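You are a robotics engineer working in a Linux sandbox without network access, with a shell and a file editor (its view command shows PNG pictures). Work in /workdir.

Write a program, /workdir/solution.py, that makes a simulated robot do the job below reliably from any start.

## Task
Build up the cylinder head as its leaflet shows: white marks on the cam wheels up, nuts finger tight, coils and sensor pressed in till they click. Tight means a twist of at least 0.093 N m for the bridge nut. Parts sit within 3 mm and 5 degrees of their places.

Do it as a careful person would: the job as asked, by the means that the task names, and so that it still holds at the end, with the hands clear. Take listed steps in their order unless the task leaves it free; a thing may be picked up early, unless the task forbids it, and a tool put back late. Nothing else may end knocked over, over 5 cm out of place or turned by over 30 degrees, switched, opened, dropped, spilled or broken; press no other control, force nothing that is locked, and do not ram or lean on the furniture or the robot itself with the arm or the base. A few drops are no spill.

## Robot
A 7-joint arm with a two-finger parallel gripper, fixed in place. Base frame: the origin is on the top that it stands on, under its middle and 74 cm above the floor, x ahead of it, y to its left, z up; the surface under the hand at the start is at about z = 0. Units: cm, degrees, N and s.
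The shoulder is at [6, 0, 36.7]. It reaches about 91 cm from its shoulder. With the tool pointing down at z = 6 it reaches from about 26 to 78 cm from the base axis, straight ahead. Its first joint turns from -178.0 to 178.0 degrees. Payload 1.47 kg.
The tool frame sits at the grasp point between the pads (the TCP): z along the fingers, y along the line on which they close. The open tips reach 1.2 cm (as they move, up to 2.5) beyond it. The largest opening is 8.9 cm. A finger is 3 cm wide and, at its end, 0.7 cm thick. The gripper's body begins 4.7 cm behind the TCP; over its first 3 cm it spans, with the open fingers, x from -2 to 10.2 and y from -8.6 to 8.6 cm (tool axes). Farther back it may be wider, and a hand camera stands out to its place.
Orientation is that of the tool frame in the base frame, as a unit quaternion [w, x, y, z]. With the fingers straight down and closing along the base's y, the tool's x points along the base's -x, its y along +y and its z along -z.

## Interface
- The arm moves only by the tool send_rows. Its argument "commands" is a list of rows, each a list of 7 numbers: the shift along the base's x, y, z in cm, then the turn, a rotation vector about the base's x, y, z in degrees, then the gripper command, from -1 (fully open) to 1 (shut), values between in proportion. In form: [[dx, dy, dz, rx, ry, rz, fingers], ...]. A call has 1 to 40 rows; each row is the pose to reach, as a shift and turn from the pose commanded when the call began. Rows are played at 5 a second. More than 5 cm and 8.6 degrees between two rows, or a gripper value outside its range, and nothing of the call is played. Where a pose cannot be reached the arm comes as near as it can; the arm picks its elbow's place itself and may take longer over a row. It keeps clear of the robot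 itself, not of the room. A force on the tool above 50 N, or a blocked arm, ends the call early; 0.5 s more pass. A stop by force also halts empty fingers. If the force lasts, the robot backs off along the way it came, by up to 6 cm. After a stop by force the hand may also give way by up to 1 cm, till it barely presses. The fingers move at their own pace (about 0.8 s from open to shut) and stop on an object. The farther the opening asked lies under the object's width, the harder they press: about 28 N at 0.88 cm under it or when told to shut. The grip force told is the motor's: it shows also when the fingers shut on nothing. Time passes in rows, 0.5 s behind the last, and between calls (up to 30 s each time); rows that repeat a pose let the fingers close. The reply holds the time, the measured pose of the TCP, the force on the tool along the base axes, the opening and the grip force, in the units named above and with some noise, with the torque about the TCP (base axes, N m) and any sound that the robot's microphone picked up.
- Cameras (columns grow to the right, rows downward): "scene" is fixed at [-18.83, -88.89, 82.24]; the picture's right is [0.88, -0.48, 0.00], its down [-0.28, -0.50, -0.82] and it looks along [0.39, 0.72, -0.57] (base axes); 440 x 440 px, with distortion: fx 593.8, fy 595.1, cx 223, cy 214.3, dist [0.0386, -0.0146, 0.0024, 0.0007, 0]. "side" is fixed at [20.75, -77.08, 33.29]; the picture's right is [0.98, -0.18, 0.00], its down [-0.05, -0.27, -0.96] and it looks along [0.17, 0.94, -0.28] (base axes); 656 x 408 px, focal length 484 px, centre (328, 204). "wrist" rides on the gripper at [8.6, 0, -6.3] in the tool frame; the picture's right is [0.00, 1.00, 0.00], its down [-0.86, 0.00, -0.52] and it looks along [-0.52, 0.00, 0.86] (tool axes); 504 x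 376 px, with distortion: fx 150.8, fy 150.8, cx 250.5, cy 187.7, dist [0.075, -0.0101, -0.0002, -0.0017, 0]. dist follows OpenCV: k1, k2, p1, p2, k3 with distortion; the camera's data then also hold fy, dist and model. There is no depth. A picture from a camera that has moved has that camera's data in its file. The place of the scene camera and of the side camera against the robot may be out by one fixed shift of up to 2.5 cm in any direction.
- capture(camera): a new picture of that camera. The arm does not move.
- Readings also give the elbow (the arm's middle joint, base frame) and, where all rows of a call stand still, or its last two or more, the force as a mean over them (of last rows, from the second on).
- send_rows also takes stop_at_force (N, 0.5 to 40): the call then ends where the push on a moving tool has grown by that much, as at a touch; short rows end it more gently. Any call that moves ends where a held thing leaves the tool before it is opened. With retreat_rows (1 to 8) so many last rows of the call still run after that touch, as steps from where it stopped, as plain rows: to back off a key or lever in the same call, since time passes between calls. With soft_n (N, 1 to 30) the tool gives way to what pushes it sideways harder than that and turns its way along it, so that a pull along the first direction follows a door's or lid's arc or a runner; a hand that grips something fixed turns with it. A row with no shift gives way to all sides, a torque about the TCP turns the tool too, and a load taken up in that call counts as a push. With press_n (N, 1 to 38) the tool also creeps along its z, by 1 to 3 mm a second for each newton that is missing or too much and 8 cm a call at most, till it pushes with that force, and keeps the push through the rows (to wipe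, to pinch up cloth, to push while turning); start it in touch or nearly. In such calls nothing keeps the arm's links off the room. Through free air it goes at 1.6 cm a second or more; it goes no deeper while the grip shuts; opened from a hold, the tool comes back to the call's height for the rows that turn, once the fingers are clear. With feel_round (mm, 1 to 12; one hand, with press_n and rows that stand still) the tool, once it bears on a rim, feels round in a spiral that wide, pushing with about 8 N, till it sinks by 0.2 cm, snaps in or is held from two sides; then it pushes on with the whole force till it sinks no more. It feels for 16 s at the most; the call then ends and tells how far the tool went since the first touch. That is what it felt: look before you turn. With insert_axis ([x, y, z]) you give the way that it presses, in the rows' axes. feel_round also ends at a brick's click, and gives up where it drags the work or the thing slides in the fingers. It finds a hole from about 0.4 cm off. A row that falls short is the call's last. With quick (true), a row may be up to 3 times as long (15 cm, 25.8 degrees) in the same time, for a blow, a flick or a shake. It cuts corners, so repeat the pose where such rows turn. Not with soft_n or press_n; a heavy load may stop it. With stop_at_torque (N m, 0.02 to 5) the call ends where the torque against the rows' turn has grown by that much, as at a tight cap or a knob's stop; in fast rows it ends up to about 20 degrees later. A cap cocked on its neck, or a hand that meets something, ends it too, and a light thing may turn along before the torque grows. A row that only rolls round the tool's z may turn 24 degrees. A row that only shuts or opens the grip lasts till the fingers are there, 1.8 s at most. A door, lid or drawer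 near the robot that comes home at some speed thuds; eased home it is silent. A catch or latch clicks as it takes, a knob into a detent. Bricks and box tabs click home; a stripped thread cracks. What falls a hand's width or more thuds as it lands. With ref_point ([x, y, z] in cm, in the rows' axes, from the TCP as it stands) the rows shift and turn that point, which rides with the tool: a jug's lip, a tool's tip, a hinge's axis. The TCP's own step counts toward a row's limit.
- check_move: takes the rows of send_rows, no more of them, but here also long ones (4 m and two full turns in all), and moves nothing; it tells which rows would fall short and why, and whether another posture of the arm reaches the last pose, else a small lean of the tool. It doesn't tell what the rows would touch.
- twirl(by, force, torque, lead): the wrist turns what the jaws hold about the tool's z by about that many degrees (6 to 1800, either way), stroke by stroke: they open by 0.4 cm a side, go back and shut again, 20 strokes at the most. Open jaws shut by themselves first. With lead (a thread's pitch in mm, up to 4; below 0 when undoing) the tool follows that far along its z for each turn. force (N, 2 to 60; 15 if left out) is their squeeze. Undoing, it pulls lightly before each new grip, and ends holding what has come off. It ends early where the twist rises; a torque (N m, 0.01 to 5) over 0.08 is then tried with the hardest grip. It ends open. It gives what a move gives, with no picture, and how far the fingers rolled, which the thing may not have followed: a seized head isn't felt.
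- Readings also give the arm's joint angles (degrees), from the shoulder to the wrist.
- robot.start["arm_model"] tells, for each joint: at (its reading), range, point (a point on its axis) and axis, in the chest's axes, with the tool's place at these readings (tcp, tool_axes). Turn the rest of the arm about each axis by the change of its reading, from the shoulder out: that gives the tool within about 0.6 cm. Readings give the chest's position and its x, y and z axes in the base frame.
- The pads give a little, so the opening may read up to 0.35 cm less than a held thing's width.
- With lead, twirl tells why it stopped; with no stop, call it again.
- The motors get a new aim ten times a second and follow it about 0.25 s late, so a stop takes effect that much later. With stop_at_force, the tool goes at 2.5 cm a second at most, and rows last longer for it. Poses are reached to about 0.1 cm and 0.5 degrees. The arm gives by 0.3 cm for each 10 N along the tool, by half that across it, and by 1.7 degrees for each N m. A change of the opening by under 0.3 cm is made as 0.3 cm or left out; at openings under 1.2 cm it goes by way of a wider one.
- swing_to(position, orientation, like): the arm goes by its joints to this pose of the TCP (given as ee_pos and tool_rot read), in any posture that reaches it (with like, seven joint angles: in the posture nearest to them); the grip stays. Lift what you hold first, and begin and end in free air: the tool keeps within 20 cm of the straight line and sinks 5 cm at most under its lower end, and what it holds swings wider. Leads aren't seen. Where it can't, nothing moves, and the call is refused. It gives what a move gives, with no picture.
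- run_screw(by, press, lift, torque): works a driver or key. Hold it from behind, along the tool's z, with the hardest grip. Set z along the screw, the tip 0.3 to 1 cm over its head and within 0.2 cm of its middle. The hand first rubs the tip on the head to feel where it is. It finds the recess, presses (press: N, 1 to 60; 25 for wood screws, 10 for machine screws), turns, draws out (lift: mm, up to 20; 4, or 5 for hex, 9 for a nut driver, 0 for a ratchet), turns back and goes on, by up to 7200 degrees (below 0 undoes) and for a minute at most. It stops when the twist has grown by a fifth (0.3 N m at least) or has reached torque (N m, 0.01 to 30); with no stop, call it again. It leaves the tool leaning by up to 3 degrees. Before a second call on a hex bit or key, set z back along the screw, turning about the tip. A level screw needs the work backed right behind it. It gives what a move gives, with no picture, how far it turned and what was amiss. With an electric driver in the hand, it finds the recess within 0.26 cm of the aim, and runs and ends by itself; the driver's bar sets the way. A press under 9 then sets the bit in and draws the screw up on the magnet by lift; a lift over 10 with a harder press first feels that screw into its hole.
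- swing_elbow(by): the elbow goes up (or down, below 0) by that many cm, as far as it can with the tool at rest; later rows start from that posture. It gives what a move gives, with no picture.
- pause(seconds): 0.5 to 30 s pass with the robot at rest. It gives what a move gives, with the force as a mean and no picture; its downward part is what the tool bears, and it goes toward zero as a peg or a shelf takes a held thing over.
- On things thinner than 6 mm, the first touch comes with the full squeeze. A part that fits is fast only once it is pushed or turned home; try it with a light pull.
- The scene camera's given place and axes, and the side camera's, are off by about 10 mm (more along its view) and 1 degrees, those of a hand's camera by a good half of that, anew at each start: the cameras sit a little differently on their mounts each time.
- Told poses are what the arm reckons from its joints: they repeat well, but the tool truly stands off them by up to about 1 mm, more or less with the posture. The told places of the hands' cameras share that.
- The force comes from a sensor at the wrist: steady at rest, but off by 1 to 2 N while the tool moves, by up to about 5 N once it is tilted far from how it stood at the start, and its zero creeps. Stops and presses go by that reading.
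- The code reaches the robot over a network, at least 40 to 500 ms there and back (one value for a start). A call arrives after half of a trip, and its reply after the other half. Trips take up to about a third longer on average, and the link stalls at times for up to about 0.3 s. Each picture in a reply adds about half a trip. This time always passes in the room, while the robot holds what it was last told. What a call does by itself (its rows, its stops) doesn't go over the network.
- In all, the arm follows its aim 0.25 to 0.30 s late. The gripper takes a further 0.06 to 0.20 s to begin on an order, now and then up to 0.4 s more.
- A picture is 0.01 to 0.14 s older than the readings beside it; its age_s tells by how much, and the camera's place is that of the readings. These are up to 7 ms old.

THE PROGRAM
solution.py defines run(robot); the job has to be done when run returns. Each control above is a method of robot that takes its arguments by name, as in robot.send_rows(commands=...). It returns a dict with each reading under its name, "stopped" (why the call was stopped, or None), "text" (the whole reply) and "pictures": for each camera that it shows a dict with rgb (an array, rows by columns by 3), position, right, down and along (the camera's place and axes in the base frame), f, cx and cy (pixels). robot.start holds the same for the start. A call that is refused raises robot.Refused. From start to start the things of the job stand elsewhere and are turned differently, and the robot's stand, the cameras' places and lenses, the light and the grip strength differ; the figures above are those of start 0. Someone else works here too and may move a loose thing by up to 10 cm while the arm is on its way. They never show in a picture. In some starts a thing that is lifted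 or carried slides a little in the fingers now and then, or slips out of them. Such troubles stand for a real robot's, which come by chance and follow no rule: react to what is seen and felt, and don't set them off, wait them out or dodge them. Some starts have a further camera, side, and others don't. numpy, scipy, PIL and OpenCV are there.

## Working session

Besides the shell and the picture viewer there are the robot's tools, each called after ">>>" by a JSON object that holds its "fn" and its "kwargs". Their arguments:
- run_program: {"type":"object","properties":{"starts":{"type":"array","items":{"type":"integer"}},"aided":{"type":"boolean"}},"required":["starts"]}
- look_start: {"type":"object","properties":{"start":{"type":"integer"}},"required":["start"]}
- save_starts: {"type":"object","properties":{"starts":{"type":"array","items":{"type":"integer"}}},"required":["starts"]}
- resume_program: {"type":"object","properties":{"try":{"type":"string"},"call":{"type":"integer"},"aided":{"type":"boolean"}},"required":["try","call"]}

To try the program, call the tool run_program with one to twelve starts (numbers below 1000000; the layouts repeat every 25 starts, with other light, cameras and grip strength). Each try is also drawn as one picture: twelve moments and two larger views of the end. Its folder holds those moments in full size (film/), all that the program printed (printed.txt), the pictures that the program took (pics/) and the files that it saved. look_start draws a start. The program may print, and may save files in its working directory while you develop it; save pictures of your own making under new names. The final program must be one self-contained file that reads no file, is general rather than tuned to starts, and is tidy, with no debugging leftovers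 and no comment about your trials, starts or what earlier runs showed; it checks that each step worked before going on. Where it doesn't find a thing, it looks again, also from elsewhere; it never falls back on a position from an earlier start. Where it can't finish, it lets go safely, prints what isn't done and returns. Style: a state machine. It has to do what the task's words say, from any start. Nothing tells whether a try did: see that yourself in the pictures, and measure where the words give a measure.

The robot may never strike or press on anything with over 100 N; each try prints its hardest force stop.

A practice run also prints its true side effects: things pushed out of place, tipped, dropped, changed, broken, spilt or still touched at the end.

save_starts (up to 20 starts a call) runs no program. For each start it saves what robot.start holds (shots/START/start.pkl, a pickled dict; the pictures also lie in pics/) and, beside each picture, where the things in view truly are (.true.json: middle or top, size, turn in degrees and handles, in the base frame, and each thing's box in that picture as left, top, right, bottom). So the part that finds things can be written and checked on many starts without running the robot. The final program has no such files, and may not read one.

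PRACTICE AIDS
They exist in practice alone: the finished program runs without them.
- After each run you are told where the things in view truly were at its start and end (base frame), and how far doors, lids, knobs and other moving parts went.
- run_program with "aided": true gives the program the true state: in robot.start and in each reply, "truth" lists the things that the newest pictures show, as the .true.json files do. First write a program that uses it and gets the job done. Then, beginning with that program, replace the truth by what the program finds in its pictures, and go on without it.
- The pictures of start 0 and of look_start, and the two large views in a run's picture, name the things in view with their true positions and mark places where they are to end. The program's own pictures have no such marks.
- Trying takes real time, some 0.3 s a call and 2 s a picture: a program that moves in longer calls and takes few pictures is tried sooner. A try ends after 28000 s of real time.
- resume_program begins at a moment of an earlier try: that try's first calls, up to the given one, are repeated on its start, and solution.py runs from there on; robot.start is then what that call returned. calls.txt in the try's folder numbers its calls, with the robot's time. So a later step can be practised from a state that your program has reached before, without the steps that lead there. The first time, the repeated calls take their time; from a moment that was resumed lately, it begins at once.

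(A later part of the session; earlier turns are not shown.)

```bash
cd /workdir && cat src/60_paths.py src/62_grips.py src/63_scene.py
```

```text
# ---------------------------------------------------------------------------------------------------------
# Room for the arm, and paths through it
# ---------------------------------------------------------------------------------------------------------

TIP_MARGIN, HAND_MARGIN, LINK_MARGIN, SWING_MARGIN = 0.12, 0.5, 1.0, 1.5
ROLLS = np.arange(-170.0, 171.0, 4.0)
JOINT_WEIGHTS = np.array([1.0, 1.0, 0.7, 0.8, 0.5, 0.5, 0.25])
STAND_ZONE = [solid.grown(0.5) for solid in STAND]
HAND_BULK = np.array([(0, y, z, 3.6) for y in BOTH * 2.5 for z in (-7, -13)] + [(9.2, 0, -7.4, 2.4), (0, 0, 0, 2.8)])
NO_LOAD = np.zeros((0, 4))


def ball_room(poses, balls, solids):
    return clearance(apply(poses, balls[:, :3]), balls[:, 3], solids) if len(balls) else np.full(poses.shape[:-2], 6.0)


def hand_room(tools, gap, obstacles):
    """The gap that the hand has to spare at each pose."""
    tips, rest = finger_balls(round(gap, 1))
    solids = obstacles + STAND_ZONE
    return np.minimum(ball_room(tools, tips, solids) - TIP_MARGIN, ball_room(tools, rest, solids) - HAND_MARGIN)


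def arm_room(joints, obstacles, load=NO_LOAD):
    """The gap that the arm's links have to spare in each posture, from the room and from the robot itself."""
    centres, radii, carriers = arm_balls(joints)
    carried = np.r_[HAND_BULK, load[::6]]
    hand = apply(tool_pose(joints), carried[:, :3])
    upper, outer, inner, wrist = carriers <= 2, carriers >= 4, carriers <= 4, carriers >= 5
    gaps = [clearance(centres[:, outer], radii[outer], obstacles + STAND), clearance(centres[:, upper], radii[upper], STAND[2:3])]
    for some, some_radii, others in ((hand, carried[:, 3], inner), (centres[:, wrist], radii[wrist], upper)):
        distances = length(some[:, :, None] - centres[:, None, others]) - some_radii[:, None] - radii[others]
        gaps.append(distances.min((1, 2)) - 1.0)
    return np.minimum.reduce(gaps) - LINK_MARGIN


def joint_distance(a, b):
    return length((a - b) * JOINT_WEIGHTS)


def best_postures(tools, obstacles, load=NO_LOAD, tries=6):
    """For each tool pose the best posture that has room, and its cost, which is infinite if there is none."""
    joints = postures(tools, ROLLS)
    costs = posture_cost(joints)
    rows, picks = np.arange(len(tools))[:, None], np.argsort(costs, 1)[:, :2 * tries:2]
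    joints, costs = np.nan_to_num(joints[rows, picks]), costs[rows, picks]
    room = arm_room(joints.reshape(-1, 7), obstacles, load).reshape(costs.shape)
    costs = np.where(room > 0, costs + 0.25 * np.maximum(2 - room, 0), np.inf)
    best = rows[:, 0], np.argmin(costs, 1)
    return joints[best], costs[best]


def along(stops, step):
    """Tool poses on the straight lines through the stops."""
    legs = [blend(a, b, spread(0, 1, step / max(length(b[:3, 3] - a[:3, 3]), step))[1:]) for a, b in zip(stops, stops[1:])]
    return np.concatenate([stops[0][None], *legs])


def follow(joints, tools):
    """The postures in which the arm would follow the tool poses, or None if it cannot."""
    track = []
    for choices in postures(tools, np.clip(joints[6] + 70 * np.linspace(-1, 1, 81) * np.abs(np.linspace(-1, 1, 81)), -172, 172)):
        change, stoop = choices - joints, np.radians(joints[1])
        change[:, 0] += change[:, 2] * np.cos(stoop)
        change[:, 2] *= 0.2 + abs(np.sin(stoop))
        steps = joint_distance(change, 0.0)
        costs = np.where(steps < 30, posture_cost(choices) + steps / 15, np.inf)
        if np.isinf(costs.min()):
            return None
        joints = choices[np.argmin(costs)]
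        track.append(joints)
    return np.array(track)


def posture_room(joints, gap, load, obstacles):
    """The gap that the hand, its load and the arm have to spare in each posture."""
    tools = tool_pose(joints)
    return np.minimum.reduce([hand_room(tools, gap, obstacles), ball_room(tools, load, obstacles + STAND) - HAND_MARGIN,
                              arm_room(joints, obstacles, load) + 1.0])


def swing_is_free(start, end, gap, load, obstacles):
    """Whether there is room while the joints go evenly from one posture to the other."""
    joints = start + spread(0, 1, 2.5 / max(joint_distance(start, end), 2.5))[:, None] * (end - start)
    room = posture_room(joints, gap, load, obstacles)
    away = np.minimum(joint_distance(joints, start), joint_distance(joints, end))
    return np.all(room > np.minimum(SWING_MARGIN, min(room[0], room[-1]) - 0.3 + away / 6))


@lru_cache(maxsize=None)
def high_postures():
    """Postures high over the bench, which lead from any side of it to any other."""
    azimuth, radius, height = product(np.arange(-135.0, 136, 22.5), [32.0, 45.0], [30.0, 42.0])
    tools = moved(turn(Z, azimuth) @ shift(radius, 0, height) @ POINTING_DOWN, SHOULDER * X)
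    joints, costs = best_postures(tools, [])
    return joints[np.isfinite(costs)]


def waypoints(start, goal, gap, load, obstacles):
    """Postures with room to pass through, high ones and ones scattered round the direct way, nearest first."""
    random, high = np.random.default_rng(0), high_postures().copy()
    share = joint_distance(high, start) / (joint_distance(high, start) + joint_distance(high, goal))
    high[:, 6] = start[6] + share * (goal[6] - start[6])
    scattered = (start + random.uniform(-0.3, 1.3, (500, 1)).clip(0, 1) * (goal - start)
                 + random.uniform(5, 28, (500, 1)) * random.normal(size=(500, 7)) / JOINT_WEIGHTS.clip(0.5))
    nodes = np.r_[high, scattered[(limit_margin(scattered) > 4) & (scattered[:, 3] > 33)]]
    room = posture_room(nodes, gap, load, obstacles)
    detour = joint_distance(nodes, start) + joint_distance(nodes, goal) + 60 * (np.arange(len(nodes)) >= len(high)) - 5 * room
    return nodes[np.argsort(np.where(room > SWING_MARGIN, detour, np.inf))[:min(np.sum(room > SWING_MARGIN), 220)]]


def swing_path(start, goal, gap, load, obstacles, barred=()):
    """A chain of postures to the goal with room between each two, or None. `barred` are swings that are ruled out.

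    Chains are grown from both ends till two of them meet, and the corners of the result are cut.
    """
    def free(a, b):
        return (all(joint_distance(np.array([a, b]), swing).max() > 3 for swing in barred)
                and swing_is_free(a, b, gap, load, obstacles))

    def grow(chains, node, outward):
        for chain in sorted(chains, key=lambda chain: joint_distance(chain[-1], node))[:2] + chains[:len(chains) > 2]:
            if free(*[chain[-1], node][::outward]):
                chains.append(chain + [node])
                return chains[-1]
        return None

    if free(start, goal):
        return [goal]
    from_start, from_goal = [[start]], [[goal]]
    for node in waypoints(start, goal, gap, load, obstacles):
        there, back = grow(from_start, node, 1), grow(from_goal, node, -1)
        if there and back:
            chain, path = there[1:] + back[-2::-1], [start]
            while chain:
                farthest = next((k for k in range(len(chain) - 1, 0, -1) if free(path[-1], chain[k])), 0)
                path, chain = path + [chain[farthest]], chain[farthest + 1:]
            return path[1:]
    return None


# ---------------------------------------------------------------------------------------------------------
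# Ways to hold the parts
# ---------------------------------------------------------------------------------------------------------

PAD_HALF_WIDTH, PAD_LENGTH = 1.55, 3.4
SPINS = turn(Z, np.arange(0.0, 360.0, 15.0))
ENDS = turn(Z, [0.0, 180.0])


@dataclass(eq=False)
class Grip:
    """The tool's pose in a part's frame, the part's width there, and whether it can be fitted while held so."""
    tool: np.ndarray
    width: float
    cost: float = 0.0
    fits: bool = True


@dataclass
class Section:
    """A piece of a part that the pads can take: `span` along the z axis of each of the `frames`.

    A slant of 0 points the tool down that axis, one of 90 across it, and the pads end `reach` beyond it. Along
    the axis they are placed by their lowest corner (`floors`) or by their middle (`middles`). The part's
    `weight` acts at the height `balance`.
    """
    width: float
    span: tuple
    slants: tuple
    reaches: tuple
    floors: tuple = ()
    middles: tuple = ()
    frames: tuple = (np.eye(4),)
    weight: float = 0.0
    balance: float = 0.0

    def hold(self, tool, heights):
        """How firmly the pads lie on the axis at these heights, from 0 at their border to 1."""
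        x, _, z = apply(inverse(tool), lattice(0, 0, heights)).T
        tip = tip_reach(self.width)
        return ramp(np.minimum.reduce([PAD_HALF_WIDTH - np.abs(x), tip - z, z - tip + PAD_LENGTH]), 0.0, 0.7) + 1e-9

    def grips(self):
        heights, anywhere = spread(*self.span, 0.05), spread(-6, 6, 0.05)
        for slant, reach in itertools.product(self.slants, self.reaches):
            level = turn(Y, -float(slant)) @ POINTING_DOWN
            corners = apply(level, lattice(BOTH * PAD_HALF_WIDTH, 0, tip_reach(self.width)))
            level = moved(level, [reach - corners[:, 0].max(), 0, -corners[:, 2].min()])
            middle = np.average(anywhere, weights=self.hold(level, anywhere))
            for height in [*self.floors, *np.subtract(self.middles, middle)]:
                tool = moved(level, height * Z)
                hold = self.hold(tool, heights)
                held = 0.05 * hold.sum()
                strain = self.weight * abs(np.average(heights, weights=hold) - self.balance) / held
                if held > 0.2 and strain < 14:
                    cost = 0.5 / held + 0.06 * strain + 0.05 * abs(reach - PAD_HALF_WIDTH)
                    yield from (Grip(frame @ tool @ end, self.width, cost) for frame in self.frames for end in ENDS)


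def shaft_frames(spins, y=0.0, z=0.0):
    """Frames whose z axis runs along a part's x axis, and whose x axis points down at a spin of 0."""
    return shift(0, y, z) @ turn(X, np.asarray(spins, float)) @ turn(Y, 90.0)


SLANTS = np.arange(0, 181, 15)
LOBES = Section(3.7, (-4.65, 0.4), (75, 90, 105), (1.4,), (), (-2.1,), shaft_frames([0, -15, 15], 0.35), 6.7, -1.7)
CAM_SECTIONS = [LOBES, replace(LOBES, slants=(60, 120), reaches=(1.45,)), replace(LOBES, slants=(45, 52, 128, 135), reaches=(1.9,)),
                Section(2.04, (0.4, 3.75), (90,), (1.0,), (), (2.07,), shaft_frames(np.arange(0, 360, 15)), 6.7, -1.7)]
SECTIONS = {
    TAPPET: [Section(2.8, (0, 2.6), SLANTS, (1.15, 1.55, 2.1), (0.3, 1.25))],
    INLET_CAM: CAM_SECTIONS,
    EXHAUST_CAM: CAM_SECTIONS,
    BRIDGE: [Section(2.0, (-7.3, 7.3), SLANTS[2:7], (0.75,), (), np.arange(-6.4, 6.5, 1.6), shaft_frames([0, 90, 180, 270], z=1.05), 1.4)],
    NUT: [Section(1.4, (0.25, 1.3), SLANTS, (0.55, 1.0, 1.55, 2.1), (0.42,))],
    COIL: [Section(3.0, (9.75, 12.45), SLANTS[:10], (0.9, 1.25, 1.55, 2.1), (8.8, 9.5, 10.3), weight=1.9, balance=7.5),
           Section(2.0, (0, 9.75), SLANTS[2:11], (0.8,), (), np.arange(1.4, 8, 1.6), weight=1.9, balance=7.5)],
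    SENSOR: [Section(2.6, (2.4, 4.3), SLANTS[:10], (0.5, 1.05, 1.55, 2.1), (1.5, 2.0, 2.5)),
             Section(1.6, (0, 1.5), SLANTS[4:9], (0.9,), (), (-0.6, -0.1)),
             Section(1.6, (4.3, 5.5), SLANTS[4:9], (0.9,), (), (6.1, 6.4)),
             Section(5.5, (-0.7, 0.7), (0,), (0.8, 1.55, 2.3), (-0.9, -0.4), frames=(shift(z=2.75) @ turn(X, 90.0),))],
}


def symmetries(kind):
    return SPINS if kind.is_round else ENDS if kind is BRIDGE else ENDS[:1]


def can_fit(kind, tool):
    """Whether a part held so can be fitted: a nut has to be on the tool's axis, a bridge held near its middle."""
    slant, middle = angle_between(tool[:3, 2], -Z), apply(inverse(tool), kind.middle)
    if kind is NUT:
        return slant < 6 and abs(middle[0]) < 0.35
    return kind is not BRIDGE or slant < 35 and abs(middle[0]) < 2.5


@lru_cache(maxsize=None)
def grips_of(kind):
    """The grips in which nothing but the pads touches the part."""
    found = []
    for section in SECTIONS[kind]:
        grips, balls = list(section.grips()), np.concatenate(finger_balls(round(section.width + 0.4, 1)))
        room = ball_room(np.array([grip.tool for grip in grips]), balls, kind.solids)
        found += [replace(grip, fits=can_fit(kind, grip.tool)) for grip, gap in zip(grips, room) if gap > 0.05]
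    return found


# ---------------------------------------------------------------------------------------------------------
# Ways for the hand to a part's place and away from it
# ---------------------------------------------------------------------------------------------------------

WIDE, NARROW = 1.8, 0.8
HOVER_HEIGHT = 17.5
STEEPEST_LEAN = 78.0


@dataclass
class Lane:
    """Straight lines from a place up to where the arm can swing, and the arm's posture up there."""
    stops: list
    joints: np.ndarray


@dataclass
class Way:
    """Where the part and the tool are at a place, how far the fingers open there, and the lanes of the empty
    and the loaded hand."""
    part: np.ndarray
    tool: np.ndarray
    opening: float
    empty: Lane
    loaded: Lane
    cost: float


def load_of(kind, grip):
    """The balls of a held part in the tool frame."""
    return np.c_[apply(inverse(grip.tool), kind.balls[:, :3]), kind.balls[:, 3]]


def lean_cost(tools):
    lean = angle_between(tools[..., :3, 2], -Z) / 45
    return 0.5 * lean + 0.4 * lean ** 2


class Place:
    """A pose at which a part is picked up or put down. It has to rise by `lift` before it can move sideways."""

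    def __init__(self, kind, pose, obstacles, lift=0.7):
        self.kind, self.pose, self.obstacles, self.lift = kind, pose, obstacles, lift
        self.own, self.ways, self.supply = placed(kind.solids, pose), {}, {}

    def choices(self, grip):
        """Those of the part's like poses at which the tool points downward and its tips are above the bench."""
        parts = self.pose @ symmetries(self.kind)
        tools = parts @ grip.tool
        corners = apply(tools, lattice(BOTH * PAD_HALF_WIDTH, BOTH * (grip.width / 2 + 1.1), tip_reach(grip.width)))
        return parts[(angle_between(tools[:, :3, 2], -Z) < STEEPEST_LEAN) & (corners[..., 2].min(1) > TIP_MARGIN)]

    def least_cost(self, grip):
        return lean_cost(self.choices(grip) @ grip.tool).min(initial=np.inf)

    def way(self, grip):
        """The best way to the place with that grip, or None."""
        if grip not in self.ways:
            self.supply[grip] = self.find_ways(grip)
            self.reject(grip)
        return self.ways[grip]

    def reject(self, grip):
        """Goes on to the next best way with that grip."""
        self.ways[grip] = next(self.supply[grip], None)

    def find_ways(self, grip):
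        parts = self.choices(grip)
        if not len(parts):
            return
        tools, load = parts @ grip.tool, load_of(self.kind, grip)
        wide, narrow, shut = (hand_room(tools, grip.width + extra, self.obstacles) for extra in (WIDE, NARROW, 0.0))
        free = np.flatnonzero((np.minimum(narrow, shut) > 0) & (hand_room(tools, grip.width + NARROW, [BENCH]) > 0))
        if not len(free):
            return
        joints, costs = best_postures(tools[free], self.obstacles + [BENCH], load)
        costs += lean_cost(tools[free]) + 0.5 * np.maximum(1 - np.minimum(narrow, shut)[free], 0) + 0.3 * (wide[free] < 0.3)
        for k in np.argsort(costs)[:min(np.isfinite(costs).sum(), 5)]:
            tool, opening = tools[free[k]], grip.width + (WIDE if wide[free[k]] > 0.3 else NARROW)
            empty = self.lane(tool, joints[k], opening, NO_LOAD)
            loaded = empty and self.lane(tool, joints[k], grip.width, load)
            if loaded:
                yield Way(parts[free[k]], tool, opening, empty, loaded, costs[k])

    def lane(self, tool, joints, gap, load):
        """A free lane from the tool's pose upward, or None. The empty hand would rather back along its fingers."""
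        back, start = -tool[:3, 2], moved(tool, self.lift * Z * bool(len(load)))
        outward = unit((tool[:3, 3] - SHOULDER) * [1, 1, 0])
        exits = [8 * back, 3 * Z, 9 * unit(back * [1, 1, 0]), 4 * back + 6 * outward]
        balls = np.concatenate([*finger_balls(round(gap, 1)), load])
        for way_out in ([exits[1], exits[0], *exits[2:]] if len(load) else exits):
            stops = [tool, start, moved(start, way_out)]
            lowest = np.min(apply(stops[-1], balls[:, :3])[:, 2] - balls[:, 3])
            stops.append(moved(stops[-1], max(HOVER_HEIGHT - lowest, 0.5) * Z))
            tools = along(stops, 1.2)
            if (hand_room(tools, gap, self.obstacles + [BENCH]).min() > -0.03
                    and (len(load) or hand_room(tools, gap, self.own).min() > -TIP_MARGIN)
                    and ball_room(along(stops[1:], 1.2), load, self.obstacles + STAND).min() > -0.2):
                track = follow(joints, along(stops, 3.0))
                if track is not None and arm_room(track, self.obstacles + [BENCH], load).min() > 0:
                    return Lane([stop for stop, before in zip(stops[1:], stops) if not np.allclose(stop, before)], track[-1])
        return None


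def best_grip(start, end, grips, limit=np.inf):
    """The grip that serves both places best, and its cost; None and infinity if none stays under the limit."""
    bounds = np.array([grip.cost + start.least_cost(grip) for grip in grips])
    bounds += [end.least_cost(grip) if np.isfinite(bound) else 0.0 for grip, bound in zip(grips, bounds)]
    best, best_cost = None, np.inf
    for k in np.argsort(bounds):
        if bounds[k] + 0.8 >= min(best_cost, limit):
            break
        grip = grips[k]
        if start.way(grip) and end.way(grip):
            cost = grip.cost + start.way(grip).cost + end.way(grip).cost
            if cost < min(best_cost, limit):
                best, best_cost = grip, cost
    return best, best_cost


# ---------------------------------------------------------------------------------------------------------
# What is known of the bench
# ---------------------------------------------------------------------------------------------------------

class Scene:
    """The head, the leaflet, the loose things and the parts that are fitted.

    Things that are `lost` are kept clear of till they turn up again. `mistaken` are finds that a close look has
    not borne out.
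    """

    def __init__(self, head, leaflet, area):
        self.head, self.leaflet, self.area = head, leaflet, area
        self.loose, self.fitted, self.lost, self.mistaken = [], {}, [], []

    def solids(self, *without):
        things = [self.head, self.leaflet, *self.loose, *self.fitted.values()]
        return [solid for thing in things if thing not in without for solid in thing.solids]

    def obstacles(self, *without):
        """The things' solids, those of lost things, and the wall behind the leaflet."""
        wall = box((-40, -18.5), (-150, 150), (0, 150)).at(self.leaflet.pose)
        return self.solids(*without) + [solid for thing in self.lost for solid in thing.solids] + [wall]

    def swing_obstacles(self):
        """For swings, the space just over the bench counts as taken too."""
        return self.obstacles() + [box((-150, 150), (-150, 150), (-5, 11))]

    def assembly(self):
        """The head and its fitted parts as one thing. The bridges sit exactly enough to aim by."""
        solids = [solid for seat in self.fitted for solid in placed(seat.kind.solids, seat.pose)]
        outlines = [solid for seat in self.fitted if seat.kind is BRIDGE for solid in placed(BRIDGE.outlines, seat.pose)]
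        return Thing(replace(HEAD, solids=HEAD.solids + solids, outlines=HEAD.outlines + outlines), self.head.pose, self.head.rest)

    def parts(self, kind):
        return [thing for thing in self.loose if thing.kind is kind]

    def missing(self, kind):
        return STOCK[kind][0] - len(self.parts(kind)) - sum(seat.kind is kind for seat in self.fitted)

    def gone(self, views):
        """The loose things that the views show to be no longer there."""
        return [thing for thing in self.loose if is_gone(thing, views, STAND + self.solids(thing))]

    def lose(self, thing):
        self.loose.remove(thing)
        self.lost.append(thing)

    def find_missing(self, views, area):
        evidence = Evidence(views, STAND + self.solids())
        for kind, (_, least) in STOCK.items():
            if self.missing(kind):
                wrong = [thing.middle for thing in self.mistaken if thing.kind is kind]
                found = [thing for thing in find(kind, evidence, area, self.missing(kind) + len(wrong))
                         if thing.score > least and sum(length(thing.middle - spot) < 1.5 for spot in wrong) < 2]
                for thing in found[:self.missing(kind)]:
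                    self.loose.append(thing)
                    evidence.cover(thing.solids)
                    alike = sorted((lost for lost in self.lost if lost.kind is kind), key=lambda lost: length(lost.middle - thing.middle))
                    self.lost = [lost for lost in self.lost if lost not in alike[:1]]
```

```bash
cd /workdir && cat src/64_plans.py src/65_viewpoints.py src/70_arm.py
```

```text
# ---------------------------------------------------------------------------------------------------------
# Deciding how a part gets to its seat
# ---------------------------------------------------------------------------------------------------------

EASY_COST, STAGING_COST = 3.0, 1.5


@dataclass
class Transfer:
    """Picks a part up at one place and takes it to another: its seat or, to be gripped anew, a spot on the bench."""
    thing: Thing
    grip: Grip
    start: Place
    end: Place
    cost: float
    staging: bool = False


@dataclass
class Touch:
    """Sets the shut finger tips on a part and, for a drag, draws them along by `offset`."""
    thing: Thing
    tool: np.ndarray
    lane: Lane
    offset: np.ndarray
    way_out: Lane


def source_place(scene, thing, *ignored):
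    lift = max(thing.rest.enclosed - thing.pose[2, 3], 0.0) + (2.2 if thing.kind in (INLET_CAM, EXHAUST_CAM) else 0.8)
    return Place(thing.kind, thing.pose, scene.obstacles(thing, *ignored), lift)


def seat_place(scene, seat, thing):
    return Place(seat.kind, moved(scene.head.pose @ seat.pose, seat.release * Z), scene.obstacles(thing),
                 seat.entry - seat.release + 1.0)


def free_spots(scene, thing, near, count):
    """Spots of the bench in easy reach with room for the thing and the hand, the best first."""
    spots = scene.area.spots(2.5)
    radius = length(spots - SHOULDER * X)
    spots, radius = spots[(radius > 27) & (radius < 64)], radius[(radius > 27) & (radius < 64)]
    solids = scene.obstacles(thing) + STAND
    low = np.minimum(clearance(spots[:, None] + Z, 0.0, solids, 20), scene.area.depth(spots) - 2) - thing.kind.size
    high = clearance(spots[:, None] + 10 * Z, 0.0, solids, 20)
    scores = 0.5 * np.minimum(low, 6) + 0.2 * high - length(spots - near) / 25 - np.abs(radius - 44) / 10
    return spots[low > 1.5][apart(spots[low > 1.5], scores[low > 1.5], 9.0, count)]


def staging_places(scene, thing, near):
    """Places where the thing could be put down on the bench."""
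    kind, obstacles = thing.kind, scene.obstacles(thing)
    rest = kind.rests[0]
    yaws = [0.0] if kind.is_round and rest.pose[2, 2] > 0.9 else np.arange(0.0, 360.0 if kind is not BRIDGE else 180.0, 45.0)
    for spot in free_spots(scene, thing, near, 4):
        centred = moved(rest.pose, -apply(rest.pose, kind.middle) * [1, 1, 0])
        yield [Place(kind, moved(turn(Z, heading(spot - SHOULDER) + yaw) @ centred, spot), obstacles) for yaw in yaws]


def staged_transfer(scene, thing, start, grips, seat):
    """The best transfer, with one of the grips, to a spot from which the part can be taken to its seat (if any)."""
    fitting = [grip for grip in grips_of(thing.kind) if grip.fits]
    for places in staging_places(scene, thing, (thing.middle + scene.head.middle) / 2 * [1, 1, 0]):
        best = None
        for place in places:
            grip, cost = best_grip(start or place, place, grips, best.cost if best else np.inf)
            if grip and seat:
                cost = max(cost, best_grip(place, seat, fitting, best.cost if best else np.inf)[1])
            if cost < (best.cost if best else np.inf):
                best = Transfer(thing, grip, start, place, cost, True)
            if cost < EASY_COST:
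                break
        if best:
            return replace(best, cost=best.cost + STAGING_COST)
    return None


def tool_turns():
    """The tool pointing down, turned every way, upright and leaning."""
    lean, toward, roll = product([20.0, 35.0, 50.0], np.arange(0.0, 360.0, 30.0), [0.0, 90.0, 180.0, 270.0])
    return np.r_[SPINS, turn(Z, toward) @ turn(Y, lean) @ turn(Z, roll)] @ POINTING_DOWN


def fingertip_poses(points):
    """Tool poses whose shut tips are just over one of the points."""
    turns = tool_turns()
    corners = apply(turns, lattice(BOTH * PAD_HALF_WIDTH, BOTH * 0.7, tip_reach(0.0)))
    lowest = corners[..., 2:] < corners[..., 2:].min(1, keepdims=True) + 0.01
    return moved(turns, points[:, None] + 0.4 * Z - (corners * lowest).sum(1) / lowest.sum(1)).reshape(-1, 4, 4)


def touches(scene, thing, points, offsets):
    """Ways to touch the thing at one of the points and to move on by one of the offsets, the best first."""
    place, tools = Place(thing.kind, thing.pose, scene.obstacles(thing)), fingertip_poses(points)
    costs = lean_cost(tools) + np.repeat(length(points - thing.middle), len(tools) // len(points)) / 6
    room = np.minimum(hand_room(moved(tools, -0.6 * Z), 0.0, place.obstacles + [BENCH]), hand_room(tools, 0.0, place.own) + 1.0)
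    free = np.flatnonzero(room > 0)
    free = free[np.argsort(costs[free])[:150]]
    if not len(free):
        return
    joints, posture_costs = best_postures(tools[free], place.obstacles + [BENCH])
    costs = costs[free] + posture_costs + 0.5 * np.maximum(1 - room[free], 0)
    for k in np.argsort(costs)[:min(np.isfinite(costs).sum(), 30)]:
        tool = tools[free[k]]
        lane = place.lane(tool, joints[k], 0.0, NO_LOAD)
        for offset in offsets if lane else ():
            line = along([tool, moved(tool, offset)], 1.0)
            track = follow(joints[k], line[::2]) if hand_room(line, 0.0, place.obstacles).min() > 0 else None
            if track is not None and arm_room(track, place.obstacles + [BENCH]).min() > 0:
                way_out = Place(thing.kind, moved(thing.pose, offset), place.obstacles).lane(line[-1], track[-1], 0.0, NO_LOAD)
                if way_out:
                    yield Touch(thing, tool, lane, offset, way_out)


def drag(scene, thing):
    """A way to draw the thing along the bench to where it has more room round it, or None."""
    solids, centres = scene.obstacles(thing) + STAND, apply(thing.pose, thing.kind.balls[:, :3])
    offsets = np.r_[ring(4.0, 0, 16), ring(7.0, 0, 16)]
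    poses = moved(thing.pose, np.r_[[0 * X], offsets])
    middles = apply(poses, thing.kind.middle)
    radius = length((middles - SHOULDER)[:, :2])
    freedom = (sum(clearance(middles[:, None] + height * Z, 0.0, solids, 9.0) for height in (1, 8))
               - np.maximum(26 - radius, 0) - 2 * np.maximum(radius - 66, 0))
    swept = ball_room(moved(thing.pose, offsets * spread(0, 1, 0.125)[:, None, None]), thing.kind.balls, solids)
    allowed = (swept.min(0) > np.minimum(swept[0], 0.3) - 0.15) & (scene.area.depth(middles[1:]) > thing.kind.size + 2)
    gains = np.where(allowed, freedom[1:] - freedom[0], 0.0)
    tops = centres + thing.kind.balls[:, 3:] * Z
    points = tops[apart(tops, tops[:, 2] - 0.01 * length(tops - thing.middle), 1.8, 9)]
    return next(touches(scene, thing, points, offsets[np.argsort(-gains)[:min(np.sum(gains > 1), 6)]]), None)


def plan_for(scene, seat, staged):
    """The next step toward filling the seat: a Transfer, a Touch, or None. `staged` parts were put down to be regripped."""
    grips, end = grips_of(seat.kind), seat_place(scene, seat, None)
    fitting = [grip for grip in grips if grip.fits]
    parts = sorted(scene.parts(seat.kind), key=lambda thing: (thing not in staged, abs(length(thing.middle - SHOULDER * X) - 42)))
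    starts, best = {thing: source_place(scene, thing) for thing in parts}, None
    for thing, start in starts.items():
        grip, cost = best_grip(start, end, fitting, best.cost if best else np.inf)
        best = Transfer(thing, grip, start, end, cost) if grip else best
        if grip and (cost < EASY_COST or thing in staged):
            return best
    for thing, start in starts.items():
        if not best or best.cost > EASY_COST + STAGING_COST:
            detour = staged_transfer(scene, thing, start, grips, end)
            best = detour if detour and (not best or detour.cost < best.cost) else best
        if best:
            return best
    for thing in parts:
        for other in scene.loose:
            if (not best and other is not thing and other.kind in SECTIONS
                    and ball_room(thing.pose, thing.kind.balls, other.solids) < 5
                    and any(map(source_place(scene, thing, other).way, grips))):
                best = staged_transfer(scene, other, source_place(scene, other), grips_of(other.kind), None)
    return best or next(filter(None, (drag(scene, thing) for thing in parts)), None)


# ---------------------------------------------------------------------------------------------------------
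# Choosing where to look from
# ---------------------------------------------------------------------------------------------------------

def viewpoints(places, yaws, obstacles):
    """Postures that have room, with the tool pointing down over the places and turned by each of the yaws."""
    tools = moved(turn(Z, np.asarray(yaws, float)) @ POINTING_DOWN, places[:, None]).reshape(-1, 4, 4)
    tools = tools[hand_room(tools, FULL_GAP, obstacles) > SWING_MARGIN]
    if not len(tools):
        return np.zeros((0, 7))
    joints, costs = best_postures(tools, obstacles, tries=2)
    return joints[(costs < 1.5) & (arm_room(joints, obstacles) > 1.0)]


def sight(camera, points, blockers):
    """How well a camera at that pose would show the points: 1 from 30 cm straight above, 0 if not at all."""
    local, rays = apply(inverse(camera), points), points - camera[:3, 3]
    framed = (np.abs(local[:, 0]) < 1.3 * local[:, 2]) & (local[:, 1] > -local[:, 2]) & (local[:, 1] < 0.2 * local[:, 2])
    quality = framed * np.minimum(30 / length(rays), 1.3) ** 2 * np.sqrt(np.clip(-unit(rays)[:, 2], 0, 1))
    quality[framed] *= ~hidden(camera[:3, 3], points[framed], blockers)
    return quality


def covering_postures(choices, points, blockers, views, most):
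    """Picks the postures from which the points show best, as far as the views so far leave something to see."""
    sights = np.array([sight(tool_pose(joints) @ CAMERA_MOUNT, points, blockers) for joints in choices])
    unseen = np.exp(-sum((sight(view.pose, points, blockers) for view in views), np.zeros(len(points))))
    chosen = []
    while len(chosen) < min(most, len(choices)):
        gains = (1 - np.exp(-sights)) @ unseen ** 2
        gains[chosen] = 0
        if gains.max() <= 0:
            break
        chosen.append(int(np.argmax(gains)))
        unseen = unseen * np.exp(-sights[chosen[-1]])
    return choices[chosen]


def close_viewpoints(scene, thing, focus, direction):
    """Tool poses, with their lanes, that show a point of a loose thing from that direction, the nearest first."""
    place, turns = Place(thing.kind, thing.pose, scene.obstacles(thing)), tool_turns()
    solids = place.obstacles + place.own + [BENCH]
    seen = apply(inverse(turns @ CAMERA_MOUNT), -direction) - apply(inverse(turns @ CAMERA_MOUNT), 0 * X)
    turns = turns[(np.abs(seen[:, 0]) < 0.8 * seen[:, 2]) & (seen[:, 1] > -0.75 * seen[:, 2]) & (seen[:, 1] < 0.3 * seen[:, 2])]
    for distance in (9.0, 11.0, 14.0, 18.0):
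        eye = focus + distance * direction
        tools = moved(turns, eye - (turns @ CAMERA_MOUNT)[:, :3, 3])
        tools = tools[hand_room(tools, FULL_GAP, solids) > 1.0]
        if len(tools) and not hidden(eye, focus[None] + 0.3 * direction, place.obstacles + STAND)[0]:
            joints, costs = best_postures(tools, solids)
            for k in np.argsort(costs + lean_cost(tools))[:min(np.isfinite(costs).sum(), 3)]:
                lane = place.lane(tools[k], joints[k], FULL_GAP, NO_LOAD)
                if lane:
                    yield tools[k], lane


def tour(start, stops):
    """The postures in an order that keeps the swings short."""
    left, order = list(stops), [start]
    while left:
        order.append(left.pop(int(np.argmin(joint_distance(np.array(left), order[-1])))))
    return order[1:]


# ---------------------------------------------------------------------------------------------------------
# Driving the arm
# ---------------------------------------------------------------------------------------------------------

class Setback(Exception):
    """A step did not work out; the job goes on from what is seen and felt then."""


class Refusal(Setback):
    """The robot would not make a move."""


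class Arm:
    """Moves the tool to poses in the base frame and keeps the newest readings."""

    def __init__(self, robot):
        self.robot, self.trail, self.clicked = robot, [], False
        self.read(robot.start)
        self.opening = FULL_GAP if self.gap > FULL_GAP - 0.3 else self.gap
        self.camera = Camera(inverse(self.pose) @ camera_pose(robot.start["pictures"]["wrist"]))

    def read(self, reply):
        w, x, y, z = reply["tool_rot"]
        self.pose = shift(*reply["ee_pos"])
        self.pose[:3, :3] = Rotation.from_quat([x, y, z, w]).as_matrix()
        self.joints, self.force = np.array(reply["joint angles"], float), np.array(reply["ft_force"], float)
        self.gap, self.stopped = reply["finger_gap"], reply.get("stopped")
        self.clicked |= bool(re.search(r"heard.*(snap|click)", reply.get("text", "")))

    def call(self, control, **arguments):
        """Runs one of the robot's controls; tells whether it ran to its end."""
        try:
            self.read(getattr(self.robot, control)(**arguments))
        except self.robot.Refused as refusal:
            raise Refusal(f"{control} was refused: {refusal}") from None
        return not self.stopped

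    def rows(self, stops, step, turn_step=8.0):
        poses = []
        for start, end in zip([self.pose, *stops], stops):
            count = max(length(end[:3, 3] - start[:3, 3]) / step, length(turn_between(start, end)) / turn_step, 1)
            poses += list(blend(start, end, spread(0, 1, 1 / count)[1:]))
        fingers = float(np.clip(1 - self.opening / 4.46, -1, 1))
        return [[*map(float, pose[:3, 3] - self.pose[:3, 3]), *map(float, turn_between(self.pose, pose)), fingers]
                for pose in poses]

    def line(self, *stops, step=2.5, **options):
        """Goes straight from stop to stop, by `step` a row; tells whether nothing stopped it."""
        for stop in stops:
            rows = self.rows([stop], step)
            while len(rows) > 40:
                if not self.call("send_rows", commands=rows[:36], **options):
                    return False
                rows = self.rows([stop], step)
            if not self.call("send_rows", commands=rows, **options):
                return False
        return True

    def go(self, *stops, step=2.5):
        if not self.line(*stops, step=step):
            raise Setback(f"the arm was stopped: {self.stopped}")

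    def feel(self, *stops, force=5.0, step=0.2):
        """Goes slowly through the stops till it touches something; tells whether it did."""
        return not self.line(*stops, step=step, stop_at_force=force)

    def descend(self, *stops):
        """Goes through the stops with care, and keeps the way back."""
        for stop in stops:
            self.trail.append(self.pose)
            if self.feel(stop, force=8, step=0.5):
                raise Setback(f"the hand was stopped on its way down: {self.stopped}")

    def retreat(self):
        """Goes back up the way that was kept."""
        while self.trail:
            stop = self.trail.pop()
            self.go(stop, step=0.8 if length(stop[:3, 3] - self.pose[:3, 3]) < 5 else 2.0)

    def reaches(self, stops):
        rows = self.rows(stops, 4.5)
        return not self.robot.check_move(commands=rows[::-1][::len(rows) // 40 + 1][::-1]).get("would fall short")

    def stand(self, rows=1, **options):
        return self.call("send_rows", commands=self.rows([self.pose], 1.0) * rows, **options)

    def set_fingers(self, opening):
        if opening != self.opening:
            self.opening = opening
            self.stand(2)

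    def rest(self, seconds=0.5):
        self.call("pause", seconds=seconds)

    def align(self, target, tolerance=0.03):
        """Goes to a pose in free air and takes out what the arm is off by."""
        for _ in range(3):
            self.go(target, step=1.5)
            self.rest()
            if length(self.pose[:3, 3] - target[:3, 3]) < tolerance and length(turn_between(self.pose, target)) < 0.2:
                break

    def look(self):
        self.rest()
        return View(self.robot.capture(camera="wrist")["pictures"]["wrist"], self.camera, self.gap)

    def hop(self, joints):
        tool = tool_pose(joints)
        x, y, z, w = map(float, Rotation.from_matrix(tool[:3, :3]).as_quat())
        if not self.call("swing_to", position=tool[:3, 3].tolist(), orientation=[w, x, y, z], like=joints.tolist()):
            raise Setback(f"the arm was stopped: {self.stopped}")

    def swing(self, goal, obstacles, load=NO_LOAD):
        """Goes to a posture by hops short enough that the robot keeps to the planned path; tells whether it found one."""
        barred = []
        for longest in (65, 45, 30, 30):
            path = swing_path(self.joints, goal, self.gap, load, obstacles, barred)
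            if path is None:
                break
            try:
                for end in path:
                    start = self.joints
                    for share in spread(0, 1, longest / max(joint_distance(start, end), longest))[1:]:
                        self.hop(start + share * (end - start))
                return True
            except Refusal:
                barred += [np.array([self.joints, end])] * (longest < 65)
        return False
```

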